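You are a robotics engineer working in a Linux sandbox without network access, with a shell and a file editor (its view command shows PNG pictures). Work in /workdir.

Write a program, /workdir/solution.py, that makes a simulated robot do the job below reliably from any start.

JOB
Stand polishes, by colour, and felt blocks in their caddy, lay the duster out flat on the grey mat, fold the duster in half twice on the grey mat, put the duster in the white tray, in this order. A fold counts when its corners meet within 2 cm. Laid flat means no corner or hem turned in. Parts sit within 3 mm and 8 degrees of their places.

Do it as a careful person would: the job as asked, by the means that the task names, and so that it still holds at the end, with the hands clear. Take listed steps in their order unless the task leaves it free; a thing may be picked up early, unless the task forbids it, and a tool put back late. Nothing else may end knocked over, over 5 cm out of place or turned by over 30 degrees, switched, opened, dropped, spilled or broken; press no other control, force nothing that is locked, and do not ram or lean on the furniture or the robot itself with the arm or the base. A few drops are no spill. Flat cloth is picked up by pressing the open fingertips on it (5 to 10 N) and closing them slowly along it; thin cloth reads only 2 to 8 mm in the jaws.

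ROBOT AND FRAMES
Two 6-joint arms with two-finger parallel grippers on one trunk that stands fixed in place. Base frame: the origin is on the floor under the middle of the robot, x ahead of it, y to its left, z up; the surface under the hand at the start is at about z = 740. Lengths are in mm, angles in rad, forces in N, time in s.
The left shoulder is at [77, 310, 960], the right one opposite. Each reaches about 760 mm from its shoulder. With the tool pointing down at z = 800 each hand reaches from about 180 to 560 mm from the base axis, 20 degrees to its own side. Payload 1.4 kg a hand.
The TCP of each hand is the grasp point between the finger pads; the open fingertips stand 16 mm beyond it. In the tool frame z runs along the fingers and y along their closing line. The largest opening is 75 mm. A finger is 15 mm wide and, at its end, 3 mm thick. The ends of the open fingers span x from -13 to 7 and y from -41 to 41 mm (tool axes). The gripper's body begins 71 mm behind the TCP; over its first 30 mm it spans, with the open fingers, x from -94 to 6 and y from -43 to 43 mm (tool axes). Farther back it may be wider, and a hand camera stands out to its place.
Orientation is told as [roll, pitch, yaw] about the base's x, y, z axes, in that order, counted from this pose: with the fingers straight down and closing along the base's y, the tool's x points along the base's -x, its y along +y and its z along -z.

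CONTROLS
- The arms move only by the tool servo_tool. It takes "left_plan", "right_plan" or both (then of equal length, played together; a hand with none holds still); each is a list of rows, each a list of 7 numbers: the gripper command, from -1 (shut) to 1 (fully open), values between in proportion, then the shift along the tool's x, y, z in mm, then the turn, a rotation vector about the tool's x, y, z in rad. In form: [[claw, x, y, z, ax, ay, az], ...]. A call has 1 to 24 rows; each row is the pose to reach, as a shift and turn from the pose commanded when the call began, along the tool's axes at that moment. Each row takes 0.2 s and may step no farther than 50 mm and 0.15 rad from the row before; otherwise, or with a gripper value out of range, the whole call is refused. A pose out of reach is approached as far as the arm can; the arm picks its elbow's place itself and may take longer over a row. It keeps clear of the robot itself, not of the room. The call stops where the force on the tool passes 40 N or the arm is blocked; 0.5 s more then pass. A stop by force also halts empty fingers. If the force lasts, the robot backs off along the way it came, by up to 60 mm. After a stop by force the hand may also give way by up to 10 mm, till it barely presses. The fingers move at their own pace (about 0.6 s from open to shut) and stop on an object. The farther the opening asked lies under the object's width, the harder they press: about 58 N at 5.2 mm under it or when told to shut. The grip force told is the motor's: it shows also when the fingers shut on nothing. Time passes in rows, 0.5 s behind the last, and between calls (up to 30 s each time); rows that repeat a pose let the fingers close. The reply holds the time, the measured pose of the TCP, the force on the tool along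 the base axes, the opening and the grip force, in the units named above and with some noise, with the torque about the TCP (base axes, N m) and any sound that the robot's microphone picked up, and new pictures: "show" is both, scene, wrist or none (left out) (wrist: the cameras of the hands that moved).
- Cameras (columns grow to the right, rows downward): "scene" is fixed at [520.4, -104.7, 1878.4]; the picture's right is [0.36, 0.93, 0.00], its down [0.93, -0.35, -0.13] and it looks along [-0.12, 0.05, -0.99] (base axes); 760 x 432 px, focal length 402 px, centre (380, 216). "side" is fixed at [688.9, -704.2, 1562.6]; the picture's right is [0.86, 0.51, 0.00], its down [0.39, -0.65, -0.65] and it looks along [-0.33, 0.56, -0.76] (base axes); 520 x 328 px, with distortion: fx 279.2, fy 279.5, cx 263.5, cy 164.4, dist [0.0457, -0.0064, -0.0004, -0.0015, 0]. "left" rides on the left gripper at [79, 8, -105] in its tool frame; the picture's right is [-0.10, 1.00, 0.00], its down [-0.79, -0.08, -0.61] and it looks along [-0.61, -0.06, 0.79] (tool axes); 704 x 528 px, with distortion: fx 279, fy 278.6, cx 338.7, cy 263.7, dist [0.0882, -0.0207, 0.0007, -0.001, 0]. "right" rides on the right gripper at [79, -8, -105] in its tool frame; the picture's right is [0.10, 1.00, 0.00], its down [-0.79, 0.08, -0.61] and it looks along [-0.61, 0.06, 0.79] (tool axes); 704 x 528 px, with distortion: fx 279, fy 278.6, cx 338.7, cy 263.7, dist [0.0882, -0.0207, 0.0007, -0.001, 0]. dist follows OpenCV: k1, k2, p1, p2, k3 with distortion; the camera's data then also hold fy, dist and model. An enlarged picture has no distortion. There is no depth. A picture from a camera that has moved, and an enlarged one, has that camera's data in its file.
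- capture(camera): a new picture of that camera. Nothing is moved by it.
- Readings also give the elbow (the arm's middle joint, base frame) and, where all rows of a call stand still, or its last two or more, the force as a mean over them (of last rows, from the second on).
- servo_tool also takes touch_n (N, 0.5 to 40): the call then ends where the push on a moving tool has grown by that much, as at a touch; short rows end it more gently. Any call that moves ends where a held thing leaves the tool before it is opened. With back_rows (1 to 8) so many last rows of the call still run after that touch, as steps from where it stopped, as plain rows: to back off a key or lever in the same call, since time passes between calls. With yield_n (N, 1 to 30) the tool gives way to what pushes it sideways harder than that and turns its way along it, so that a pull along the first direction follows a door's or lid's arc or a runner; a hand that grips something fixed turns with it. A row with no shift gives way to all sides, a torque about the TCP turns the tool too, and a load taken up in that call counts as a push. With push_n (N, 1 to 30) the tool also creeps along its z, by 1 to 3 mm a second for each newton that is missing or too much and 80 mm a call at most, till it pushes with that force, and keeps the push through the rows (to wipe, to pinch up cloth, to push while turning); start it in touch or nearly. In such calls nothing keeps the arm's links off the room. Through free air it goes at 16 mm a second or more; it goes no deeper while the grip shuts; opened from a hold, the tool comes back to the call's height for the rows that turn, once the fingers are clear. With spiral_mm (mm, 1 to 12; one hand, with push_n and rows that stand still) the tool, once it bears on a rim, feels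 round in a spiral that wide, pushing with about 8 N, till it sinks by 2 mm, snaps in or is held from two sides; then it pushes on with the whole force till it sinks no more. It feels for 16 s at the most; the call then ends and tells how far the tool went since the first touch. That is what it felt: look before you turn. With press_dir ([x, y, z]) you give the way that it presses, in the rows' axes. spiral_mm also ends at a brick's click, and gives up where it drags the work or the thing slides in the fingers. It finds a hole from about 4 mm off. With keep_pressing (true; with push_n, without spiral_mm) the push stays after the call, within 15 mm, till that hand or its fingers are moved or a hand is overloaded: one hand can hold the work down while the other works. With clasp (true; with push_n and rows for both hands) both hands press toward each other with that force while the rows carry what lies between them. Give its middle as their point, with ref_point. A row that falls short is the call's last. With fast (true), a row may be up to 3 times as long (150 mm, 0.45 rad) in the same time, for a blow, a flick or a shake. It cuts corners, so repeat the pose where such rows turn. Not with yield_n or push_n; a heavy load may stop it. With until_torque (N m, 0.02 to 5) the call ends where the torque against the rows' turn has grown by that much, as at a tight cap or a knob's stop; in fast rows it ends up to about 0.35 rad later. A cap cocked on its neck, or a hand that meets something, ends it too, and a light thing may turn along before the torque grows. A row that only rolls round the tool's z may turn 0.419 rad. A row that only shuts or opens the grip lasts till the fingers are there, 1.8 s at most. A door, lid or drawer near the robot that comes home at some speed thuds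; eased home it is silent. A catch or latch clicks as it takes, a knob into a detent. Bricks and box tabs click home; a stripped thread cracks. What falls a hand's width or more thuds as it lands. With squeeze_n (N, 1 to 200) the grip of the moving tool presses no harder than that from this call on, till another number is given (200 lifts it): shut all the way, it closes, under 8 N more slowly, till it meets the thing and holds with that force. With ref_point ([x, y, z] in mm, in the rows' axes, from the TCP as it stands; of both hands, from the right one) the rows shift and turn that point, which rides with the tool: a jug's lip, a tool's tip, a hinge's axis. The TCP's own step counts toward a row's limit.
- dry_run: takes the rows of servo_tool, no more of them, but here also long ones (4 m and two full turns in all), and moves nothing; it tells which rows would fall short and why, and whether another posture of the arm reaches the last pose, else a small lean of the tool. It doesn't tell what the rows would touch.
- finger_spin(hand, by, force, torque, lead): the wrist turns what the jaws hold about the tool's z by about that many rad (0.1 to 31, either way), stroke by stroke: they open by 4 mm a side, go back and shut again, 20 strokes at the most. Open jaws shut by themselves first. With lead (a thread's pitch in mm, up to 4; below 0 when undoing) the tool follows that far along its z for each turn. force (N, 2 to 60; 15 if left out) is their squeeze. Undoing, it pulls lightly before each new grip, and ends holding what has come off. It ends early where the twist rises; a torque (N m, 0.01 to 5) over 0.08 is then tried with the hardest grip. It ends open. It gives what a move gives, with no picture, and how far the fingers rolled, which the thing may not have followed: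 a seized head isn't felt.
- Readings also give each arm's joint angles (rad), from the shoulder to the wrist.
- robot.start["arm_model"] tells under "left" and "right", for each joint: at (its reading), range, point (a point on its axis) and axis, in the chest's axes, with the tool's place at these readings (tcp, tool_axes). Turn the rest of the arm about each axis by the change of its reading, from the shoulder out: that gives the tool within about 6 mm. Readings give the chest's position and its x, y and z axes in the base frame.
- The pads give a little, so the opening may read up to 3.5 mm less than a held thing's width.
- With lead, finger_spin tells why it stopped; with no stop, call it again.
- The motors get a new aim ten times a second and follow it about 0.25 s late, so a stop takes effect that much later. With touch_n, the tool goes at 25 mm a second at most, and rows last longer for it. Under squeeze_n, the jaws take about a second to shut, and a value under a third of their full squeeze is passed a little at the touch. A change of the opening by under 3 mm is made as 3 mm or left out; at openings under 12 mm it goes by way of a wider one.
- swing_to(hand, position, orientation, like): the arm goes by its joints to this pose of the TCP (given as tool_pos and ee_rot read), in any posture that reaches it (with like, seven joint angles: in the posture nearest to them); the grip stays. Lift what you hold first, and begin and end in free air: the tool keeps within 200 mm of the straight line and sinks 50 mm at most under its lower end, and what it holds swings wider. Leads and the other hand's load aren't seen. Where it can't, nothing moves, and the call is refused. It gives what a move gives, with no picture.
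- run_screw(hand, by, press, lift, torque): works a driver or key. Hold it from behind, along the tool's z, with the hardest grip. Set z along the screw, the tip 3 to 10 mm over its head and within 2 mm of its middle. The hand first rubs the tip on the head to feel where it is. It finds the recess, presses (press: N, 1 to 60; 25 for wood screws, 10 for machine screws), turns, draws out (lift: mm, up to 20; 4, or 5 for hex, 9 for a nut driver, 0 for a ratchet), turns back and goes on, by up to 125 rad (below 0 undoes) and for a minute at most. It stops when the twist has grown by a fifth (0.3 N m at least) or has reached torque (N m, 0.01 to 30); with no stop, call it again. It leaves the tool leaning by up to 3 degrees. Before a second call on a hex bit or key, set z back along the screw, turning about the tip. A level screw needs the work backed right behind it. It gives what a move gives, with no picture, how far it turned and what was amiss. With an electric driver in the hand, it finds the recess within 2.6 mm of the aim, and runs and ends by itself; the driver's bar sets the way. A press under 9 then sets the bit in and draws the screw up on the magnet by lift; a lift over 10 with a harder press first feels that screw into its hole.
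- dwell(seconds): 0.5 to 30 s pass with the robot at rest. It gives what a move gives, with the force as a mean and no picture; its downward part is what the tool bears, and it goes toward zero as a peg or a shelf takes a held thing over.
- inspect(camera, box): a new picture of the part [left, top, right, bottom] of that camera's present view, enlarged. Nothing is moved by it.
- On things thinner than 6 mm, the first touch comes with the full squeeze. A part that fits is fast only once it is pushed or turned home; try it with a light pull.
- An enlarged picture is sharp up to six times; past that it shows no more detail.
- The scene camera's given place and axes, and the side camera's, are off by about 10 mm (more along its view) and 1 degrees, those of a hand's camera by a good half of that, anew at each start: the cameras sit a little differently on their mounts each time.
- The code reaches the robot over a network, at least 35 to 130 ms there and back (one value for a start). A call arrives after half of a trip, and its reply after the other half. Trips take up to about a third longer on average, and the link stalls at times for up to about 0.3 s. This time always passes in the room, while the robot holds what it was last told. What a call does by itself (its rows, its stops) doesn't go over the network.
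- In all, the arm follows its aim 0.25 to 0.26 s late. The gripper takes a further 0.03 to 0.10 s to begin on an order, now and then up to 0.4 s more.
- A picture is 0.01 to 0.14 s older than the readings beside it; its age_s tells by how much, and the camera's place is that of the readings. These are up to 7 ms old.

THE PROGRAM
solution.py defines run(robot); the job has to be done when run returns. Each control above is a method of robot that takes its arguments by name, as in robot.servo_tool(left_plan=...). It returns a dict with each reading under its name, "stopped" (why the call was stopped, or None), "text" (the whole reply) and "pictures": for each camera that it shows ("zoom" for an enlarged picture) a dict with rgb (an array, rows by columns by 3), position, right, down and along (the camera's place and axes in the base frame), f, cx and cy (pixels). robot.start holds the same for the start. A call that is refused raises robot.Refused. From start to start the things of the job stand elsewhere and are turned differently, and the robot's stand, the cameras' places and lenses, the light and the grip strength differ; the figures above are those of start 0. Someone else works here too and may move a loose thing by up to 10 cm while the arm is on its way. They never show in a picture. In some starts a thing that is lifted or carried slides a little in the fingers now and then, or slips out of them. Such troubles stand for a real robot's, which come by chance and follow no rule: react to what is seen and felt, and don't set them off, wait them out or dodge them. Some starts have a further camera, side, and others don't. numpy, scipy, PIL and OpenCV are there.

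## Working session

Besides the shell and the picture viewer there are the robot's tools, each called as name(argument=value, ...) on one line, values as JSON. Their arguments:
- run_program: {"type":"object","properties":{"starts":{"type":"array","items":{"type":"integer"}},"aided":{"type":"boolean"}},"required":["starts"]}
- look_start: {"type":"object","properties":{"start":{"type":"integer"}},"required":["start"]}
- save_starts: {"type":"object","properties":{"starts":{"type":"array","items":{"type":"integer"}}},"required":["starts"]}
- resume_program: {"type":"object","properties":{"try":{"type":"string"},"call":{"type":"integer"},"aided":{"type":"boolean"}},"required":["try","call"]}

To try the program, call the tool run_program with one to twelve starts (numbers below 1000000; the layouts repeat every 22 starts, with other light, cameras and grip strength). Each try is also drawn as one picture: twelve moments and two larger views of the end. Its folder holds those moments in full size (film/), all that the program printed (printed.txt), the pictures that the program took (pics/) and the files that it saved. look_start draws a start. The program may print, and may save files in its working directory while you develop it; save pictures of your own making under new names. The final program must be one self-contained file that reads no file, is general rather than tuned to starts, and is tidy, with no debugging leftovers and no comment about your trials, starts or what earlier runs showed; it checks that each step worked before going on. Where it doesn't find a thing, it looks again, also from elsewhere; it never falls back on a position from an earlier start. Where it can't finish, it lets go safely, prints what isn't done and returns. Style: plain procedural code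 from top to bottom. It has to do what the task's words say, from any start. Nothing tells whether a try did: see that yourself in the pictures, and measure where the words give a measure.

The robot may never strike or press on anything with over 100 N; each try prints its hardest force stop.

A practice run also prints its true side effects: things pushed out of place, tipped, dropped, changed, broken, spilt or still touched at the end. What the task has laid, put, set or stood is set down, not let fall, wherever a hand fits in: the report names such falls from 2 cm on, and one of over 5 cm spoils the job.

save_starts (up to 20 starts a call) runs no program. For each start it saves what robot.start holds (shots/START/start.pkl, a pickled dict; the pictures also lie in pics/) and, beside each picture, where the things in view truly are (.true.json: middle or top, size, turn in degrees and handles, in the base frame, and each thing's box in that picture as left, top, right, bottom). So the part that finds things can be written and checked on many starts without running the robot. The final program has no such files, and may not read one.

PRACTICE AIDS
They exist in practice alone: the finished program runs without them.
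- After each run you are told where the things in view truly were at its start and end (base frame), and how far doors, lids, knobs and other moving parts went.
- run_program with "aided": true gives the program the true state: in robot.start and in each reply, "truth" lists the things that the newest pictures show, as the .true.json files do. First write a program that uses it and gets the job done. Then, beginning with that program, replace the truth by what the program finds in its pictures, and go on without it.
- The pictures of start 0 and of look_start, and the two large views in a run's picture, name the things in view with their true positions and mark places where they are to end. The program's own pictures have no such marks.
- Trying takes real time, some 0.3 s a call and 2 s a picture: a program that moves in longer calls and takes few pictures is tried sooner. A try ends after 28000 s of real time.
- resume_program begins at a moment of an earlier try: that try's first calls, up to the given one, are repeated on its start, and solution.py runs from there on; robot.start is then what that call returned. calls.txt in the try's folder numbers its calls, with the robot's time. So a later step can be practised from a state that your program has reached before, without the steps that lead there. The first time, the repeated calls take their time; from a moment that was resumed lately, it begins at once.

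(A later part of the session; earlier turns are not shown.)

```bash
cd /workdir/dev; ls; wc -l src/*.py; cat src/80_folding.py
```

```text
__pycache__
aims.sh
an.py
an_study.py
build.py
calfit.py
core.py
devutil.py
e10.py
e11.py
e12.py
e13.py
e2.py
e3.py
e4.py
e5.py
e6.py
e7.py
e8.py
e9.py
exp.py
fr.py
kin.py
last.sh
lay.py
lg.sh
matfit.py
mont.py
multi.sh
old
p1.py
pc1.py
pc2.py
push.py
pv.py
q
sh1.sh
show.sh
showr.sh
snaps.py
src
t1.py
t10_.py
t11_.py
t12.py
t2_.py
t3_.py
t4_.py
t5_.py
t6_.py
t7_.py
t8_.py
t9_.py
t_.py
   41 src/00_head.py
   81 src/10_geometry.py
  129 src/20_arm.py
  118 src/30_motion.py
   67 src/33_clearance.py
   22 src/35_touch.py
  146 src/40_camera.py
  153 src/50_calibration.py
  178 src/58_parts_models.py
  170 src/60_parts_survey.py
  153 src/62_parts_planning.py
  192 src/64_parts_handling.py
  126 src/70_duster_vision.py
  125 src/75_duster_handling.py
  133 src/77_laying_out.py
  112 src/80_folding.py
  114 src/85_tray.py
 2060 total


# ---------------------------------------------------------------- folding

FOLD_OPENING = 46.0


def spans(view, tool):
    """How far the duster reaches to the left and to the right of fingers that stand on its edge."""
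    frame = flat_pose(apply(tool, tip_point(1)), 0, yaw_of(tool))
    plan = from_above(view, yellowness(log_colours(view)), apply(frame, plan_grid((4, -185), (24, 186), CLOTH_Z, 1.0)))[0]
    bare = plan < np.percentile(plan, [4, 65]) @ [0.7, 0.3]
    return np.array([75 + np.median(bare[:, 185 + 75 * way::way].argmax(1)) for way in (1, -1)])


def pinch_middles(cloth, tools, opening, forces, slack):
    """Pinch the middles of two edges; undo it unless each hand took cloth alike from both sides."""
    if not come_over(cloth, tools, opening):
        return False
    log_before(tools)
    take_ridge(tools, opening, forces)
    taken = {hand: spans(cloth["view"], tool) - spans(hand_view(hand), where(hand))
             for hand, tool in tools.items() if apply(tool @ ARMS[hand]["mount"], [0, 0, 0])[2] > MAT_Z + 65}
    log_taken(cloth, taken)
    if all(map(has_cloth, tools)) and all(np.ptp(both) < 14 + slack and both.sum() < opening + 7 + slack for both in taken.values()):
        return True
    spread_ridge(tools, 68)
    withdraw(*tools)
    return False


def lay_over(cloth, paths, opening, forces, slack, speed):
    if not pinch_middles(cloth, {hand: path[0] for hand, path in paths.items()}, opening, forces, slack):
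        return False
    move({hand: path[1:] for hand, path in paths.items()}, speed)
    let_go(*paths)
    return True


def fold_once(cloth, attempt):
    """Pinch both ends of the middle line, let the halves hang together and lay them down.

    The half whose hem bulges goes beneath, so that it shows along the open side and
    can be pinched there for the second fold. Gives the side that is open (1 near,
    -1 far), or None if a hand got no good hold.
    """
    sides = cloth["sides"]
    way = 1 if bulges(sides[1]).mean() > bulges(sides[3]).mean() else -1
    across = unit(cloth["corners"][2:].mean(0) - cloth["corners"][:2].mean(0))
    trailing = way * left_of(across)
    shift = STATE["mat"][:2, 3] + [50 if way > 0 else -125, 0] - cloth["middle"]
    descent = [(230, 163), (215, 143), (175, 128), (115, 98), (60, 53), (25, 23), (0, 10)]
    for stretch in (1.0, 0.9, 0.8):
        paths = {}
        for hand, side in (("right", sides[0]), ("left", sides[2])):
            inward = -SIDE[hand] * across
            start = point_of(side, (side[0] + side[-1]) / 2 + TUNE["o1"] * trailing) + (9 + 3 * (attempt % 3)) * inward
            down = [at(start + shift + trailing * stretch * left, MAT_Z + high) for left, high in descent]
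            up = [at(start, 800), at(start, 860), (at(start, 905) + down[0]) / 2]
            paths[hand] = [nearest_workable(hand, at(start, CLOTH_Z), heading(inward), 0.35, FOLD_OPENING),
                           *(nearest_workable(hand, spot, heading(inward), 0.35, 30, trailing, lean)
                             for spot, lean in zip(up + down, [0.1] * 3 + [0.4] * 7))]
        if whole(paths):
            forces = dict.fromkeys(HANDS, PINCH_FORCE + 2 * (attempt % 2))
            return way if lay_over(cloth, paths, FOLD_OPENING, forces, 2 * attempt, 15) else None
    raise Unfinished("the duster lies out of reach")


def turn_strip(cloth, way):
    """Slide the once-folded duster round by a quarter turn, its open side to the right."""
    middle = STATE["mat"][:2, 3]
    along = unit(cloth["corners"][2:].mean(0) - cloth["corners"][:2].mean(0))
    turn = (way + 1) * np.pi / 2 - heading(along)
    shift = np.array([middle[0] - 15, np.clip(-10, middle[1] - 95, middle[1] + 95)]) - cloth["middle"]
    choices = []
    for hand in HANDS:
        lever = SIDE[hand] * (120 * along - way * 50 * left_of(along))
        spots = [cloth["middle"] + shift * [min(1, 2.5 * part), part ** 3] + rot(UP * turn * part)[:2, :2] @ lever
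                 for part in np.linspace(0, 1, 9)]
        paths = [(swing, sliding_path(hand, spots, swing)) for swing in (0, 0.4, -0.4, 0.8, -0.8, 1.2)]
        choices.append([(swing, path) for swing, path in paths if whole({hand: path})])

    def merit(pair):
        apart = min(gap_between_arms({hand: path[k] for hand, (_, path) in zip(HANDS, pair)}, 0) for k in (6, 8))
        return min(apart, 70) - 12 * sum(abs(swing) for swing, _ in pair)

    if not all(choices):
        raise Unfinished("the folded duster lies out of reach")
    stroke({hand: path for hand, (_, path) in zip(HANDS, max(itertools.product(*choices), key=merit))})


def fold_again(cloth, attempt):
    """Pinch the strip at the middle of its open side and of its crease, let it hang and lay it toward the robot."""
    sides = cloth["sides"]
    ahead = unit(sides[0][-1] - sides[0][0])
    shift = np.array([STATE["mat"][0, 3] - 25 - cloth["middle"][0], 0])
    descent = [(180, 165), (180, 155), (175, 135), (139, 112), (84, 85), (40, 55), (17, 28), (3, 11)]
    paths = {}
    for hand, side, depth, tilt in (("left", sides[2], TUNE["ci"], 0.7), ("right", sides[0], TUNE["oi"], 0.3)):
        inward = -SIDE[hand] * left_of(ahead)
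        start = middle_of(side)[0] + (depth + 2 * attempt) * inward
        down = [at(start + shift + ahead * left, MAT_Z + high) for left, high in descent]
        up = [at(start, 795), at(start + 20 * ahead, 850)]
        paths[hand] = [nearest_workable(hand, at(start, CLOTH_Z + (hand == "left")), heading(inward), tilt, FOLD_OPENING),
                       *(nearest_workable(hand, spot, heading(inward), tilt, 0, ahead, lean)
                         for spot, lean in zip(up + down, [0, 0.1] + [0.3] * 8))]
    if not whole(paths):
        raise Unfinished("the folded duster lies out of reach")
    return lay_over(cloth, paths, FOLD_OPENING, {"left": TUNE["fl"], "right": TUNE["fr"]}, 4 + 3 * attempt, 12)


TUNE = dict(o1=4.5, gap=115, ci=7, oi=10, fl=9, fr=7, sum=10, d=38, gf=6, H=88)
```

```bash
cd /workdir/dev; cat e13.py; cat ../solution.py; cat src/85_tray.py
```

```text
from e12 import *
def hangup(op=46,**k):
    for n in range(3):
        d=see_duster();G,S,ax=plan2(d,op=op,opl=op,**k);A=np.array([ax,left_of(ax)]).T
        if pinch_middles(d,G,op,{'left':k.get('fl',9),'right':k.get('fr',7)},4+4*n): break
    else: raise Unfinished('no pinch')
    move(spots2(S,ax,np.zeros(2),[(0,53,0),(20,108,.1)]),12);return d,S,ax,A
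def lab6(variants,**k):
    d,S,ax,A=hangup(**k)
    for n,(name,endx,marks,speed) in enumerate(variants):
        shift=np.array([STATE['mat'][0,3]+endx-d['middle'][0],max(0,STATE['mat'][1,3]-65-d['middle'][1])]);P=spots2(S,ax,shift,[(marks[0][0],168,.2),*marks])
        if not whole(P): log('unreach',name,[[T is not None for T in p] for p in P.values()]);continue
        move({h:p[:2] for h,p in P.items()},16)
        e=tb()[IX];t=tips();v=e-t['right']
        if n==0: log('H len',I(np.linalg.norm(v,axis=1)),I(v[:,:2]@A),'W',width('left'),width('right'))
        move({h:p[2:] for h,p in P.items()},speed);e=tb()[IX];t=tips()
        log('D',name,I((e-t['right'])[:,:2]@A),'max %.0f'%spread())
        if n<len(variants)-1:
            s=np.sign(marks[0][0]);move(spots2(S,ax,shift,[(40*s,70,.2),(110*s,140,.2)]),16)
    let_go(*HANDS);d=see_duster();keep('fold2',d);log('F2 max %.0f'%spread())
L3=lambda pts,l=.3:[(x,z,l) for x,z in pts]
OLD=L3([(180,155),(175,135),(139,112),(84,85),(40,55),(17,28),(3,11)])
SH=[(260,152),(130,122),(70,95),(30,60),(10,30),(0,11)]
SH2=[(300,150),(150,120),(80,95),(35,60),(10,30),(0,11)]
def rel2(name,A):
    e=tb()[IX];log(name,I((e-e.mean(0))[:,:2]@A),'z',I(e[:,2]-742),'at',I(e.mean(0)[:2]@A),'max %.0f'%spread())
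def square(op=50,F=4,Fp=10,steps=(0,8,16),pin_in=22,tilt=.1):
    d=see_duster();c=d['corners'];diag=unit(c[1]-c[3]);ahead=rot(UP*np.pi/4)[:2,:2]@diag;A=np.array([ahead,left_of(ahead)]).T;rel2('0',A)
    side=c[3]+diag*(((d['outline']-c[3])@ahead).max()+((d['outline']-c[3])@-left_of(ahead)).max())/2**.5
    pin=nearest_workable('left',at(c[3]+pin_in*diag*1.41,MAT_Z+4),heading(ahead)-np.pi/2,.7,0)
    V=lambda x:nearest_workable('right',at(side-diag*(op/2+x),MAT_Z),heading(diag),tilt,op)
    log(I(gap_between_arms({'left':pin,'right':V(16)},op)),np.arccos(-V(0)[2,2]).round(2))
    T={'left':pin,'right':V(-10)};hover(T,0);set_jaws({'right':op});press_down(T,{'left':Fp,'right':F})
    for x in steps:
        follow({'right':[pressing('right',V(x),F,-diag*.7)]},5);rel2('push%d %s'%(x,I((where('right')[:2,3]-V(x)[:2,3])@A)),A)
    follow({'right':[pressing('right',V(-10),1)]},8);withdraw(*HANDS);d=see_duster();rel2('END',A);keep('sq',d)
import sys,os; sys.path.insert(0,'/workdir/dev')
from e13 import *
@guarded
def run(robot):
    k=slot('r115');load(robot,'/workdir/runs/114_start%d/fold2.pkl'%[5,12][k]);LIMIT[0]=750
    square(steps=(0,6,12,18,24))


# ---------------------------------------------------------------- into the tray

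TRAY_HALF = 105.0
TRAY_RIM_Z = 765.0
STACK_Z = 747.0
SLIDE_OPENING = 60.0
SLIDE_FORCE = 7.0


def find_tray(view):
    """The middle and turn of the white tray in a scene view; or None."""
    middle, step = STATE["mat"][:2, 3], 2.0
    points = plan_grid(middle + [-200, -640], middle + [360, -60], TRAY_RIM_Z - 4, step)
    plan, seen = from_above(view, log_colours(view), points)
    pale = plan.min(-1)
    for lift in (0.55, 0.4, 0.7):
        mask = (seen & (pale > np.median(pale[seen]) + lift)).astype(np.uint8)
        for contour in cv2.findContours(mask, cv2.RETR_EXTERNAL, cv2.CHAIN_APPROX_NONE)[0]:
            place, size, turn = cv2.minAreaRect(points[contour[:, 0, 1], contour[:, 0, 0], :2].astype(np.float32))
            if np.abs(np.array(size) - 2 * TRAY_HALF).max() < 14:
                return {"middle": np.array(place), "yaw": wrapped(np.radians(turn), np.pi / 2)}
    return None


def see_tray():
    middle = STATE["mat"][:2, 3]
    for _ in range(3):
        tray = find_tray(scene_view(middle + [-200, -640], middle + [360, -60], TRAY_RIM_Z))
        if tray:
            return tray
    raise Unfinished("the tray is not to be seen")


def in_tray(points, tray, margin=0):
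    return np.abs((points - tray["middle"]) @ rot(UP * tray["yaw"])[:2, :2]).max() < TRAY_HALF - margin


def last_crease(cloth, inward):
    """The side of the folded duster whose inward normal is nearest to a direction."""
    return max(cloth["sides"], key=lambda side: middle_of(side)[1] @ inward)


def turning_path(hand, middle, shift, turn, swing):
    """Poses for open fingertips that shift and turn the folded duster under them."""
    lever = 25 * unit(ARMS[hand]["points"][0, :2] - middle - shift)
    yaw = bearing_to(hand, middle + shift) + swing
    return [nearest_workable(hand, at(middle + shift * part + rot(UP * turn * (part - 1))[:2, :2] @ lever, STACK_Z),
                             yaw + turn * (part - 1), 0.35, SLIDE_OPENING) for part in np.linspace(0, 1, 7)]


def bring_to_rim(tray):
    """Slide the folded duster to the tray's left rim, its last crease leading."""
    way, inward = direction(tray["yaw"] + np.pi / 2), direction(0)
    for _ in range(6):
        cloth = see_duster()
        inward = middle_of(last_crease(cloth, inward))[1]
        turn = wrapped(heading(way) - heading(inward), 2 * np.pi)
        shift = tray["middle"] + way * (TRAY_HALF + TUNE["gap"]) - cloth["middle"]
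        log_slide(turn, shift)
        if abs(turn) < 0.14 and abs(shift @ left_of(way)) < 9 and -22 < shift @ way < 16:
            return cloth
        wishes = [(0, turn), (-0.1, turn), (0, turn / 2)] if turn > 0.6 else [(1, turn), (0.6, turn), (0.5, 0)]
        for (share, angle), hand, swing in itertools.product(wishes, HANDS[::-1], (0, 0.3, -0.3, 0.6)):
            path = turning_path(hand, cloth["middle"], share * shift, angle, swing + angle / 2 * (turn > 0.6))
            if whole({hand: path}):
                stroke({hand: path}, SLIDE_OPENING, SLIDE_FORCE)
                inward = direction(heading(inward) + 0.85 * angle)
                break
    raise Unfinished("the folded duster could not be slid to the tray")


def clamp_pose(spot, inward, opening, lean):
    """The right hand's pose that closes along a direction, with the tip of its farther finger at a spot."""
    tool = leaned(tool_pose([0, 0, 0], heading(inward) - np.pi / 2, 0.68), np.zeros(3), inward, lean)
    return shifted(tool, spot - apply(tool, [7, opening / 2, TIP_REACH]))


def clamp_crease(cloth, way):
    """Hold the folded duster down with one finger while the other sweeps its last crease up against it."""
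    edge, inward = middle_of(last_crease(cloth, way))
    openings = np.r_[np.arange(TUNE["d"] + 14, 0, -4.0), 0, 0]
    tools = [clamp_pose(at(edge + TUNE["d"] * inward, MAT_Z + 4), inward, opening, min(0.4, np.arcsin(4 / opening)))
             for opening in np.maximum(openings, 6)]
    if not workable("right", [tools[0], tools[-1]], openings[0]):
        raise Unfinished("the folded duster lies out of reach")
    if not come_over(cloth, {"right": tools[0]}, openings[0]):
        return None
    press_down({"right": tools[0]}, {"right": TUNE["gf"]})
    play({"right": [pressing("right", tool, TUNE["gf"]) for tool in tools]}, {"right": openings})
    move({"right": [shifted(tools[-1], UP * 15)]}, 9)
    log_clamp()
    if has_cloth("right"):
        return tools[-1]
    let_go("right")
    return None


def lift_into_tray(cloth, tray):
    """Carry the folded duster by its last crease over the rim, its open end trailing, and lay it in the tray."""
    way = direction(tray["yaw"] + np.pi / 2)
    grasp = clamp_crease(cloth, way)
    if grasp is None:
        return
    start, top = (grasp[:2, 3] - tray["middle"]) @ way, TUNE["H"]
    marks = [(start + 5, 50, 0.4), (start + 10, top, 0.4), (70, top, 0.4), (25, top - 15, 0.4),
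             (-25, 50, 0.4), (-50, 28, 0.4), (-50, 10, 0.2)]
    spots = [at(tray["middle"] + way * far, MAT_Z + high) for far, high, _ in marks]
    move({"right": [clamp_pose(spot, way, 6, mark[2]) for spot, mark in zip(spots, marks)]}, 9)
    log_clamp()
    openings = np.linspace(0, 38, 8)[1:]
    play({"right": [reading_for("right", clamp_pose(spots[-1], way, opening, 0.2)) for opening in openings]}, {"right": openings})
    withdraw("right")
```

```bash
cd /workdir/dev; cat src/00_head.py src/10_geometry.py src/20_arm.py src/30_motion.py src/33_clearance.py src/35_touch.py
```

```text
"""Stand the polishes and felt blocks in their caddy, lay the duster out on the
mat, fold it twice and put it in the tray.

All places are kept in a frame tied to the grey mat. The scene camera and both
arms are first calibrated against the mat's edges and grid; every later step is
aimed from fresh pictures and checked in pictures afterwards.
"""
import itertools
import re

import cv2
import numpy as np
from scipy.ndimage import gaussian_filter, map_coordinates, minimum_filter1d
from scipy.optimize import least_squares
from scipy.signal import fftconvolve
from scipy.spatial.transform import Rotation

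HANDS = ("left", "right")
SIDE = {"left": 1, "right": -1}
BENCH_Z = 740.0
MAT_Z = 742.0
MAT_HALF = 190.0
GRID_PITCH = 40.0
FULL_OPENING = 75.0
TIP_REACH = 16.0
UP = np.array([0.0, 0.0, 1.0])
SMALL_STEP = np.array([12.0, 12.0, 12.0, 0.05, 0.05, 0.05])

STATE = {}
ARMS = {}


class Unfinished(Exception):
    """A step of the job could not be done."""


# Outlines of the hand in its tool frame, with a margin; a finger's y counts from its pad.
FINGER_HULL = [(x, y, z) for z, xs, ys in ((19, (-8, 8), (-3, 6)), (-72, (-42, 12), (-3, 32))) for x in xs for y in ys]
PALM_HULL = list(itertools.product((-60, 10), (-62, 62), (-66, -100)))


# ---------------------------------------------------------------- geometry

def unit(v):
    return np.asarray(v, float) / np.linalg.norm(v)


def rot(vector):
    return cv2.Rodrigues(np.asarray(vector, float))[0]


def rot_vector(matrix):
    return Rotation.from_matrix(matrix).as_rotvec()


def pose(matrix=np.eye(3), place=(0, 0, 0)):
    out = np.eye(4)
    out[:3, :3], out[:3, 3] = matrix, place
    return out


def inverse(frame):
    return pose(frame[:3, :3].T, -frame[:3, :3].T @ frame[:3, 3])


def apply(frame, points):
    return np.asarray(points, float) @ frame[:3, :3].T + frame[:3, 3]


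def shifted(frame, shift):
    return pose(frame[:3, :3], frame[:3, 3] + shift)


def nudged(frame, step):
    """The frame shifted by step[:3] and turned about its origin by step[3:]."""
    return pose(rot(step[3:]) @ frame[:3, :3], frame[:3, 3] + step[:3])


def gap(start, end):
    """The step that nudges one frame into another."""
    return np.r_[end[:3, 3] - start[:3, 3], rot_vector(end[:3, :3] @ start[:3, :3].T)]


def blend(start, end, share):
    return nudged(start, gap(start, end) * share)


def wrapped(angle, period=2 * np.pi):
    return (angle + period / 2) % period - period / 2


def heading(v):
    return np.arctan2(v[1], v[0])


def direction(angle):
    return np.array([np.cos(angle), np.sin(angle)])


def at(xy, z):
    return np.array([xy[0], xy[1], z], float)


def flat_pose(xy, z, yaw):
    return pose(rot(UP * yaw), at(xy, z))


def tool_pose(place, yaw=0.0, tilt=0.0, roll=0.0):
    """Fingers down, closing across the heading yaw, their tips swung ahead by tilt."""
    turn = rot(UP * yaw) @ rot([0, -tilt, 0]) @ rot([roll, 0, 0])
    return pose(turn @ np.diag([-1.0, 1.0, -1.0]), place)


def yaw_of(tool):
    return heading(tool[:3, 1]) - np.pi / 2


def squared_up(matrix):
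    u, _, v = np.linalg.svd(matrix)
    return u @ v


# ---------------------------------------------------------------- arm model

JOINTS = [0, 1, 3, 4, 5, 6]
# Where the last two joints cross, in the tool frame.
WRIST = np.array([-44.0, 0.0, -166.0])
# Expected size of each error of an arm: joint zeros, sag under the arm's own
# weight, place and lean of its foot, and place and turn of the tool on it.
ERROR_SCALE = np.r_[[0.04] * 6, 0.001, 0.004, 0.006, [20.0] * 3, [0.012] * 3, [3.0] * 3, [0.012] * 3]


def set_up_arm(hand):
    start = STATE["reply"]
    model = start["arm_model"][hand]
    chest = pose(squared_up(np.array(start["chest axes"]).T), start["chest position"])
    arm = ARMS[hand] = {
        "zero": np.array(model["at"])[JOINTS],
        "range": np.array(model["range"])[JOINTS],
        "points": apply(chest, np.array(model["point"])[JOINTS]),
        "axes": np.array([chest[:3, :3] @ unit(model["axis"][j]) for j in JOINTS]),
        "tool": chest @ pose(squared_up(np.array(model["tool_axes"]).T), model["tcp"]),
        "errors": np.zeros(len(ERROR_SCALE)),
        "sightings": [],
        "opening": FULL_OPENING,
    }
    arm["command"] = read_pose(hand)
    arm["told_mount"] = inverse(arm["command"]) @ camera_pose(start["pictures"][hand])
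    arm["mount"] = arm["told_mount"]


def chain(hand, q):
    """Tool pose, joint points and joint axes of the ideal arm."""
    arm = ARMS[hand]
    turn, shift = np.eye(3), np.zeros(3)
    points, axes = np.empty((6, 3)), np.empty((6, 3))
    for j, angle in enumerate(q - arm["zero"]):
        points[j], axes[j] = turn @ arm["points"][j] + shift, turn @ arm["axes"][j]
        turn = turn @ rot(arm["axes"][j] * angle)
        shift = points[j] - turn @ arm["points"][j]
    return pose(turn, shift) @ arm["tool"], points, axes


def weight_torques(hand, q):
    """Rough torques (N m) of the arm's own weight on its three pitch joints."""
    tool, points, axes = chain(hand, q)
    middles = np.array([points[1:3].mean(0), points[2:4].mean(0), apply(tool, [-45, 0, -135])])
    moments = [np.cross(middles[j - 1:] - points[j], -UP * 0.00981) @ axes[j] for j in (1, 2, 3)]
    return np.array([m @ np.array([1.4, 1.0, 1.5])[j:] for j, m in enumerate(moments)])


def true_pose(hand, q, errors=None, torques=None):
    """Where the tool really is when the joints read q."""
    e = ARMS[hand]["errors"] if errors is None else errors
    torques = weight_torques(hand, q) if torques is None else torques
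    tool = chain(hand, q + e[:6] + np.r_[0, e[6:9] * torques, 0, 0])[0]
    foot = pose(place=ARMS[hand]["points"][0])
    return nudged(foot, e[9:15]) @ inverse(foot) @ tool @ pose(rot(e[18:21]), e[15:18])


def ideal_joints(hand, goal, q):
    """Joint angles of the ideal arm for a pose, and whether they reach it."""
    low, high = ARMS[hand]["range"].T
    last = np.inf
    for _ in range(30):
        tool, points, axes = chain(hand, q)
        miss = gap(tool, goal) * [1, 1, 1, 200, 200, 200]
        size = np.linalg.norm(miss)
        if size < 0.05 or abs(last - size) < 0.002 * size:
            break
        last = size
        jacobian = np.vstack([np.cross(axes, tool[:3, 3] - points).T, 200 * axes.T])
        step = np.linalg.solve(jacobian.T @ jacobian + 16 * np.eye(6), jacobian.T @ miss)
        q = np.clip(q + step * min(1, 0.5 / np.abs(step).max()), low, high)
    return q, size < 0.3


def first_guess(hand, goal):
    arm = ARMS[hand]
    bearing = heading(apply(goal, WRIST) - arm["points"][0])
    home = heading(arm["points"][3] - arm["points"][0])
    swivel = arm["zero"][0] + (bearing - home) * arm["axes"][0, 2]
    twist = np.clip(wrapped(yaw_of(goal) - bearing) * arm["axes"][5, 2], -1.9, 1.9)
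    return np.array([swivel, 0.7, 1.6, 0.7, np.pi / 2, twist])


def joints_for(hand, goal, q=None):
    """Joint readings that truly put the tool at goal, and whether it is in reach."""
    q, reached = ideal_joints(hand, goal, first_guess(hand, goal) if q is None else q)
    for _ in range(3):
        aim = chain(hand, q)[0] @ inverse(true_pose(hand, q)) @ goal
        q, reached = ideal_joints(hand, aim, q)
    return q, reached


def joint_margin(hand, q):
    """Distance (rad) to the nearest joint stop or to the stretched elbow."""
    low, high = ARMS[hand]["range"].T
    return min((q - low).min(), (high - q).min(), q[2] - 0.42)


def in_reach(hand, tool, margin=0.04):
    wrist = apply(tool, WRIST) - ARMS[hand]["points"][0]
    radial = at(unit(wrist[:2]), 0)
    last_link = unit(radial * (tool[:3, 2] @ radial) + UP * tool[2, 2])
    if np.linalg.norm(wrist - 74 * last_link - 20 * radial - 41 * UP) > 540:
        return False
    q, reached = joints_for(hand, tool)
    return reached and joint_margin(hand, q) > margin


def read_joints(hand):
    reply = STATE["reply"]
    q = np.array(reply[hand + "_joint angles"])[JOINTS]
    tool = chain(hand, q)[0]
    place = 0.3 * tool[:3, 3] + 0.7 * np.array(reply[hand + "_tool_pos"])
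    return ideal_joints(hand, pose(tool[:3, :3], place), q)[0]


def read_pose(hand):
    return chain(hand, read_joints(hand))[0]


def where(hand):
    return true_pose(hand, read_joints(hand))


def width(hand):
    return STATE["reply"][hand + "_gripper_width"]


# ---------------------------------------------------------------- motion

def play(aims, openings=None, **options):
    """Send rows of reading-frame poses, 24 to a call; tell why they stopped, if so.

    A stop only because a held thing shifted or left is passed over: what the
    fingers hold is judged from their opening and from pictures.
    """
    count, first = len(next(iter(aims.values()))), 0
    while first < count:
        if not within_a_row(aims, first):
            follow({hand: [frames[first]] for hand, frames in aims.items()}, 20)
            if not within_a_row(aims, first):
                return "the arm does not get there"
        plans, last = {}, min(first + 24, count) - 1
        for hand, frames in aims.items():
            arm = ARMS[hand]
            jaws = openings[hand] if openings else [arm["opening"]] * count
            steps = [inverse(arm["command"]) @ frame for frame in frames[first:last + 1]]
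            plans[hand + "_plan"] = [
                [float(np.clip(2 * jaw / FULL_OPENING - 1, -1, 1)), *step[:3, 3].round(3).tolist(),
                 *rot_vector(step[:3, :3]).round(5).tolist()] for jaw, step in zip(jaws[first:], steps)]
        reply = STATE["reply"] = STATE["robot"].servo_tool(**plans, **options)
        stop = reply["stopped"]
        row = re.search(r"row (\d+)", stop or "")
        last = min(last, first + int(row.group(1)) - 1) if row else last
        for hand, frames in aims.items():
            fell_short = re.search(hand + r" hand out of reach.*row %d\b" % (last - first + 1), reply["text"])
            lag = np.linalg.norm(gap(read_pose(hand), frames[last]) * [1, 1, 1, 120, 120, 120])
            astray = lag > 60 and frames[last][2, 3] > BENCH_Z
            ARMS[hand]["command"] = read_pose(hand) if stop or fell_short or astray else frames[last]
            if openings:
                ARMS[hand]["opening"] = openings[hand][last]
        if stop and "left the tool" not in stop:
            return stop
        first = last + 1
    return None


def within_a_row(aims, row):
    return all(rows_between(ARMS[hand]["command"], frames[row], 47) <= 1 for hand, frames in aims.items())


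def rows_between(start, end, speed):
    step = gap(start, end)
    return max(np.linalg.norm(step[:3]) / speed, np.linalg.norm(step[3:]) / (0.045 + speed * 0.002))


def follow(paths, speed=30.0, **options):
    """Run through reading-frame poses at about speed mm a row, easing in and out."""
    paths = {hand: [ARMS[hand]["command"], *frames] for hand, frames in paths.items()}
    legs = np.max([[rows_between(a, b, speed) for a, b in zip(frames, frames[1:])]
                   for frames in paths.values()], axis=0) + 1e-6
    marks = np.r_[0, np.cumsum(legs)]
    rows = int(np.ceil(marks[-1] + 1.4))
    pace = np.minimum(1, np.minimum(np.arange(rows) + 1, rows - np.arange(rows)) / 2.5)
    places = np.interp(np.cumsum(pace) / pace.sum() * marks[-1], marks, np.arange(len(marks)))
    spots = [(min(int(p), len(legs) - 1), p - min(int(p), len(legs) - 1)) for p in places]
    return play({hand: [blend(frames[i], frames[i + 1], share) for i, share in spots]
                 for hand, frames in paths.items()}, **options)


def reading_for(hand, goal):
    """The pose to command so that the tool truly comes to goal."""
    q = joints_for(hand, goal)[0]
    return chain(hand, q)[0] @ inverse(true_pose(hand, q)) @ goal


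def move(paths, speed=30.0, **options):
    """Move one hand or both in straight lines through true poses."""
    return follow({hand: [reading_for(hand, goal) for goal in goals]
                   for hand, goals in paths.items()}, speed, **options)


def travel(goals, speed=40.0):
    """Move through free air by the joints, never lower than the lower end."""
    paths = {}
    for hand, goal in goals.items():
        start, end = read_joints(hand), joints_for(hand, goal)[0]
        frames = [chain(hand, start + (end - start) * share)[0] for share in np.linspace(0, 1, 9)]
        floor = min(frames[0][2, 3], frames[-1][2, 3])
        paths[hand] = [shifted(frame, UP * max(0, floor - frame[2, 3])) for frame in frames[1:]]
    return follow(paths, speed)


def settle(aims, within=0.8, tries=5):
    """Work against the joints' friction until the readings meet the aims."""
    for _ in range(tries):
        misses = {hand: gap(read_pose(hand), aim) for hand, aim in aims.items()}
        misses = {hand: miss for hand, miss in misses.items()
                  if np.linalg.norm(miss * [1, 1, 0.6, 60, 60, 60]) > within}
        if not misses or play({hand: [nudged(ARMS[hand]["command"], np.clip(miss, -SMALL_STEP, SMALL_STEP))]
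                               for hand, miss in misses.items()}):
            return


def set_jaws(openings, rows=1, **options):
    """Bring the fingers to these openings over so many rows, the tools at rest."""
    ramps = {hand: [*np.linspace(ARMS[hand]["opening"], opening, rows + 1)[1:], opening]
             for hand, opening in openings.items()}
    return play({hand: [ARMS[hand]["command"]] * (rows + 1) for hand in openings}, ramps, **options)


def park(*hands):
    """Fold arms back beside the robot's plate, out of the scene camera's way."""
    rises = {hand: where(hand) for hand in hands if where(hand)[2, 3] < 925}
    if rises:
        travel({hand: raised(hand, tool, 935) for hand, tool in rises.items()})
    travel({hand: true_pose(hand, np.array([-SIDE[hand] * 1.2, -0.3, 2.0, 1.3, np.pi / 2, 0])) for hand in hands})


def raised(hand, tool, height):
    """The pose straight above, drawn toward or away from the shoulder as far as reach demands."""
    inward = at(unit(ARMS[hand]["points"][0, :2] - tool[:2, 3]), 0)
    goals = [shifted(tool, UP * (height - tool[2, 3]) + inward * back) for back in sorted(range(195, -91, -15), key=abs)]
    return next((goal for goal in goals if in_reach(hand, goal, 0.03)), goals[0])


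# ---------------------------------------------------------------- clearance

def block(place, yaw, half, top, radius=0.0, bottom=BENCH_Z):
    """An upright obstacle: a rectangle, grown by a radius."""
    return np.array([place[0], place[1], yaw, half[0], half[1], radius, bottom, top], float)


def hand_spheres(hand, opening):
    """The hand as balls (x, y, z, radius) in its tool frame."""
    finger = [(x, r - 0.5, z, r) for z, r, xs in ((13, 3, (-6, 0, 5)), (3, 4.5, (-13, -5, 3)), (-8, 6, (-21, -10, 1)),
                                                 (-22, 9, (-34, -18, -2)), (-42, 13, (-58, -32, -5)),
                                                 (-58, 15, (-83, -45, -6))) for x in xs]
    balls = [(x, side * (opening / 2 + y), z, r) for x, y, z, r in finger for side in (1, -1)]
    balls += [(x, y, -80, 17) for x in (-80, -45, -10) for y in (-30, 0, 30)]
    balls += [(-45, 0, -115, 34), (-45, 0, -175, 42), (5, 0, -122, 14), (40, 0, -122, 14),
              (86, 8 * SIDE[hand], -118, 24)]
    return np.array(balls, float)


def room(balls, tool, obstacles):
    """The least gap between balls that ride on a tool and some obstacles."""
    centres = apply(tool, balls[:, :3])
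    x, y, yaw, half_x, half_y, radius, bottom, top = np.array(obstacles).T[:, :, None]
    local = (centres[:, 0] - x + 1j * (centres[:, 1] - y)) * np.exp(-1j * yaw)
    aside = box_distance(np.abs(local.real) - half_x, np.abs(local.imag) - half_y) - radius
    above = np.maximum(bottom - centres[:, 2], centres[:, 2] - top)
    return (box_distance(aside, above) - balls[:, 3]).min()


def box_distance(a, b):
    """Signed distance from a box, given how far a point lies beyond two of its faces."""
    return np.hypot(np.maximum(a, 0), np.maximum(b, 0)) + np.minimum(np.maximum(a, b), 0)


def bench_block():
    return block((0, 0), 0, (2000, 2000), BENCH_Z, bottom=0)


def fixtures():
    """The robot's own trunk and shoulders, and the walls beyond the bench's left and far edges."""
    middle = STATE["mat"][:2, 3]
    return [block((0, 0), 0, (175, 420), 895), block((0, 0), 0, (125, 370), 1050),
            block(middle + [0, 750], 0, (900, 100), 2000), block(middle + [460, 0], 0, (100, 900), 2000)]


def workable(hand, tools, opening):
    """Whether a hand reaches all these poses and stays clear of what stands about."""
    obstacles = fixtures() + STATE.get("standing", [])
    return all(room(hand_spheres(hand, opening), tool, obstacles) > 10 and in_reach(hand, tool) for tool in tools)


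def arm_spheres(hand, tool, opening):
    """A hand and its forearm as balls (x, y, z, radius) in the room."""
    balls, points = hand_spheres(hand, opening), chain(hand, joints_for(hand, tool)[0])[1]
    forearm = [[*points[3] + (points[2] - points[3]) * share, 48] for share in np.linspace(0, 1, 8)]
    return np.vstack([np.c_[apply(tool, balls[:, :3]), balls[:, 3]], forearm])


def gap_between_arms(tools, opening):
    a, b = (arm_spheres(hand, tools[hand], opening) for hand in HANDS)
    return (np.linalg.norm(a[:, None, :3] - b[None, :, :3], axis=2) - a[:, None, 3] - b[None, :, 3]).min()


def bearing_to(hand, place):
    return heading(np.asarray(place)[:2] - ARMS[hand]["points"][0, :2])


JOINT_STIFFNESS = np.array([75.0, 75.0, 80.0, 10.0, 10.0, 10.0])


def tip_point(tilt):
    """The lowest point of the fingertips, in the tool frame."""
    return np.array([7 * np.clip(tilt / 0.1, -1, 1), 0, TIP_REACH])


def tip_pose(place, yaw, tilt):
    """The tool pose that puts the lowest point of the fingertips at a place."""
    tool = tool_pose([0, 0, 0], yaw, tilt)
    return shifted(tool, place - apply(tool, tip_point(tilt)))


def pressing(hand, goal, force, rub=(0, 0)):
    """The pose to command so that the soft arm at goal presses down with a force, and sideways by a share of it."""
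    q = joints_for(hand, goal)[0]
    tool, points, axes = chain(hand, q)
    torques = np.cross(axes, apply(tool, [0, 0, TIP_REACH]) - points) @ (at(rub, -1) * force / 1000)
    return chain(hand, q + torques / JOINT_STIFFNESS)[0]
```

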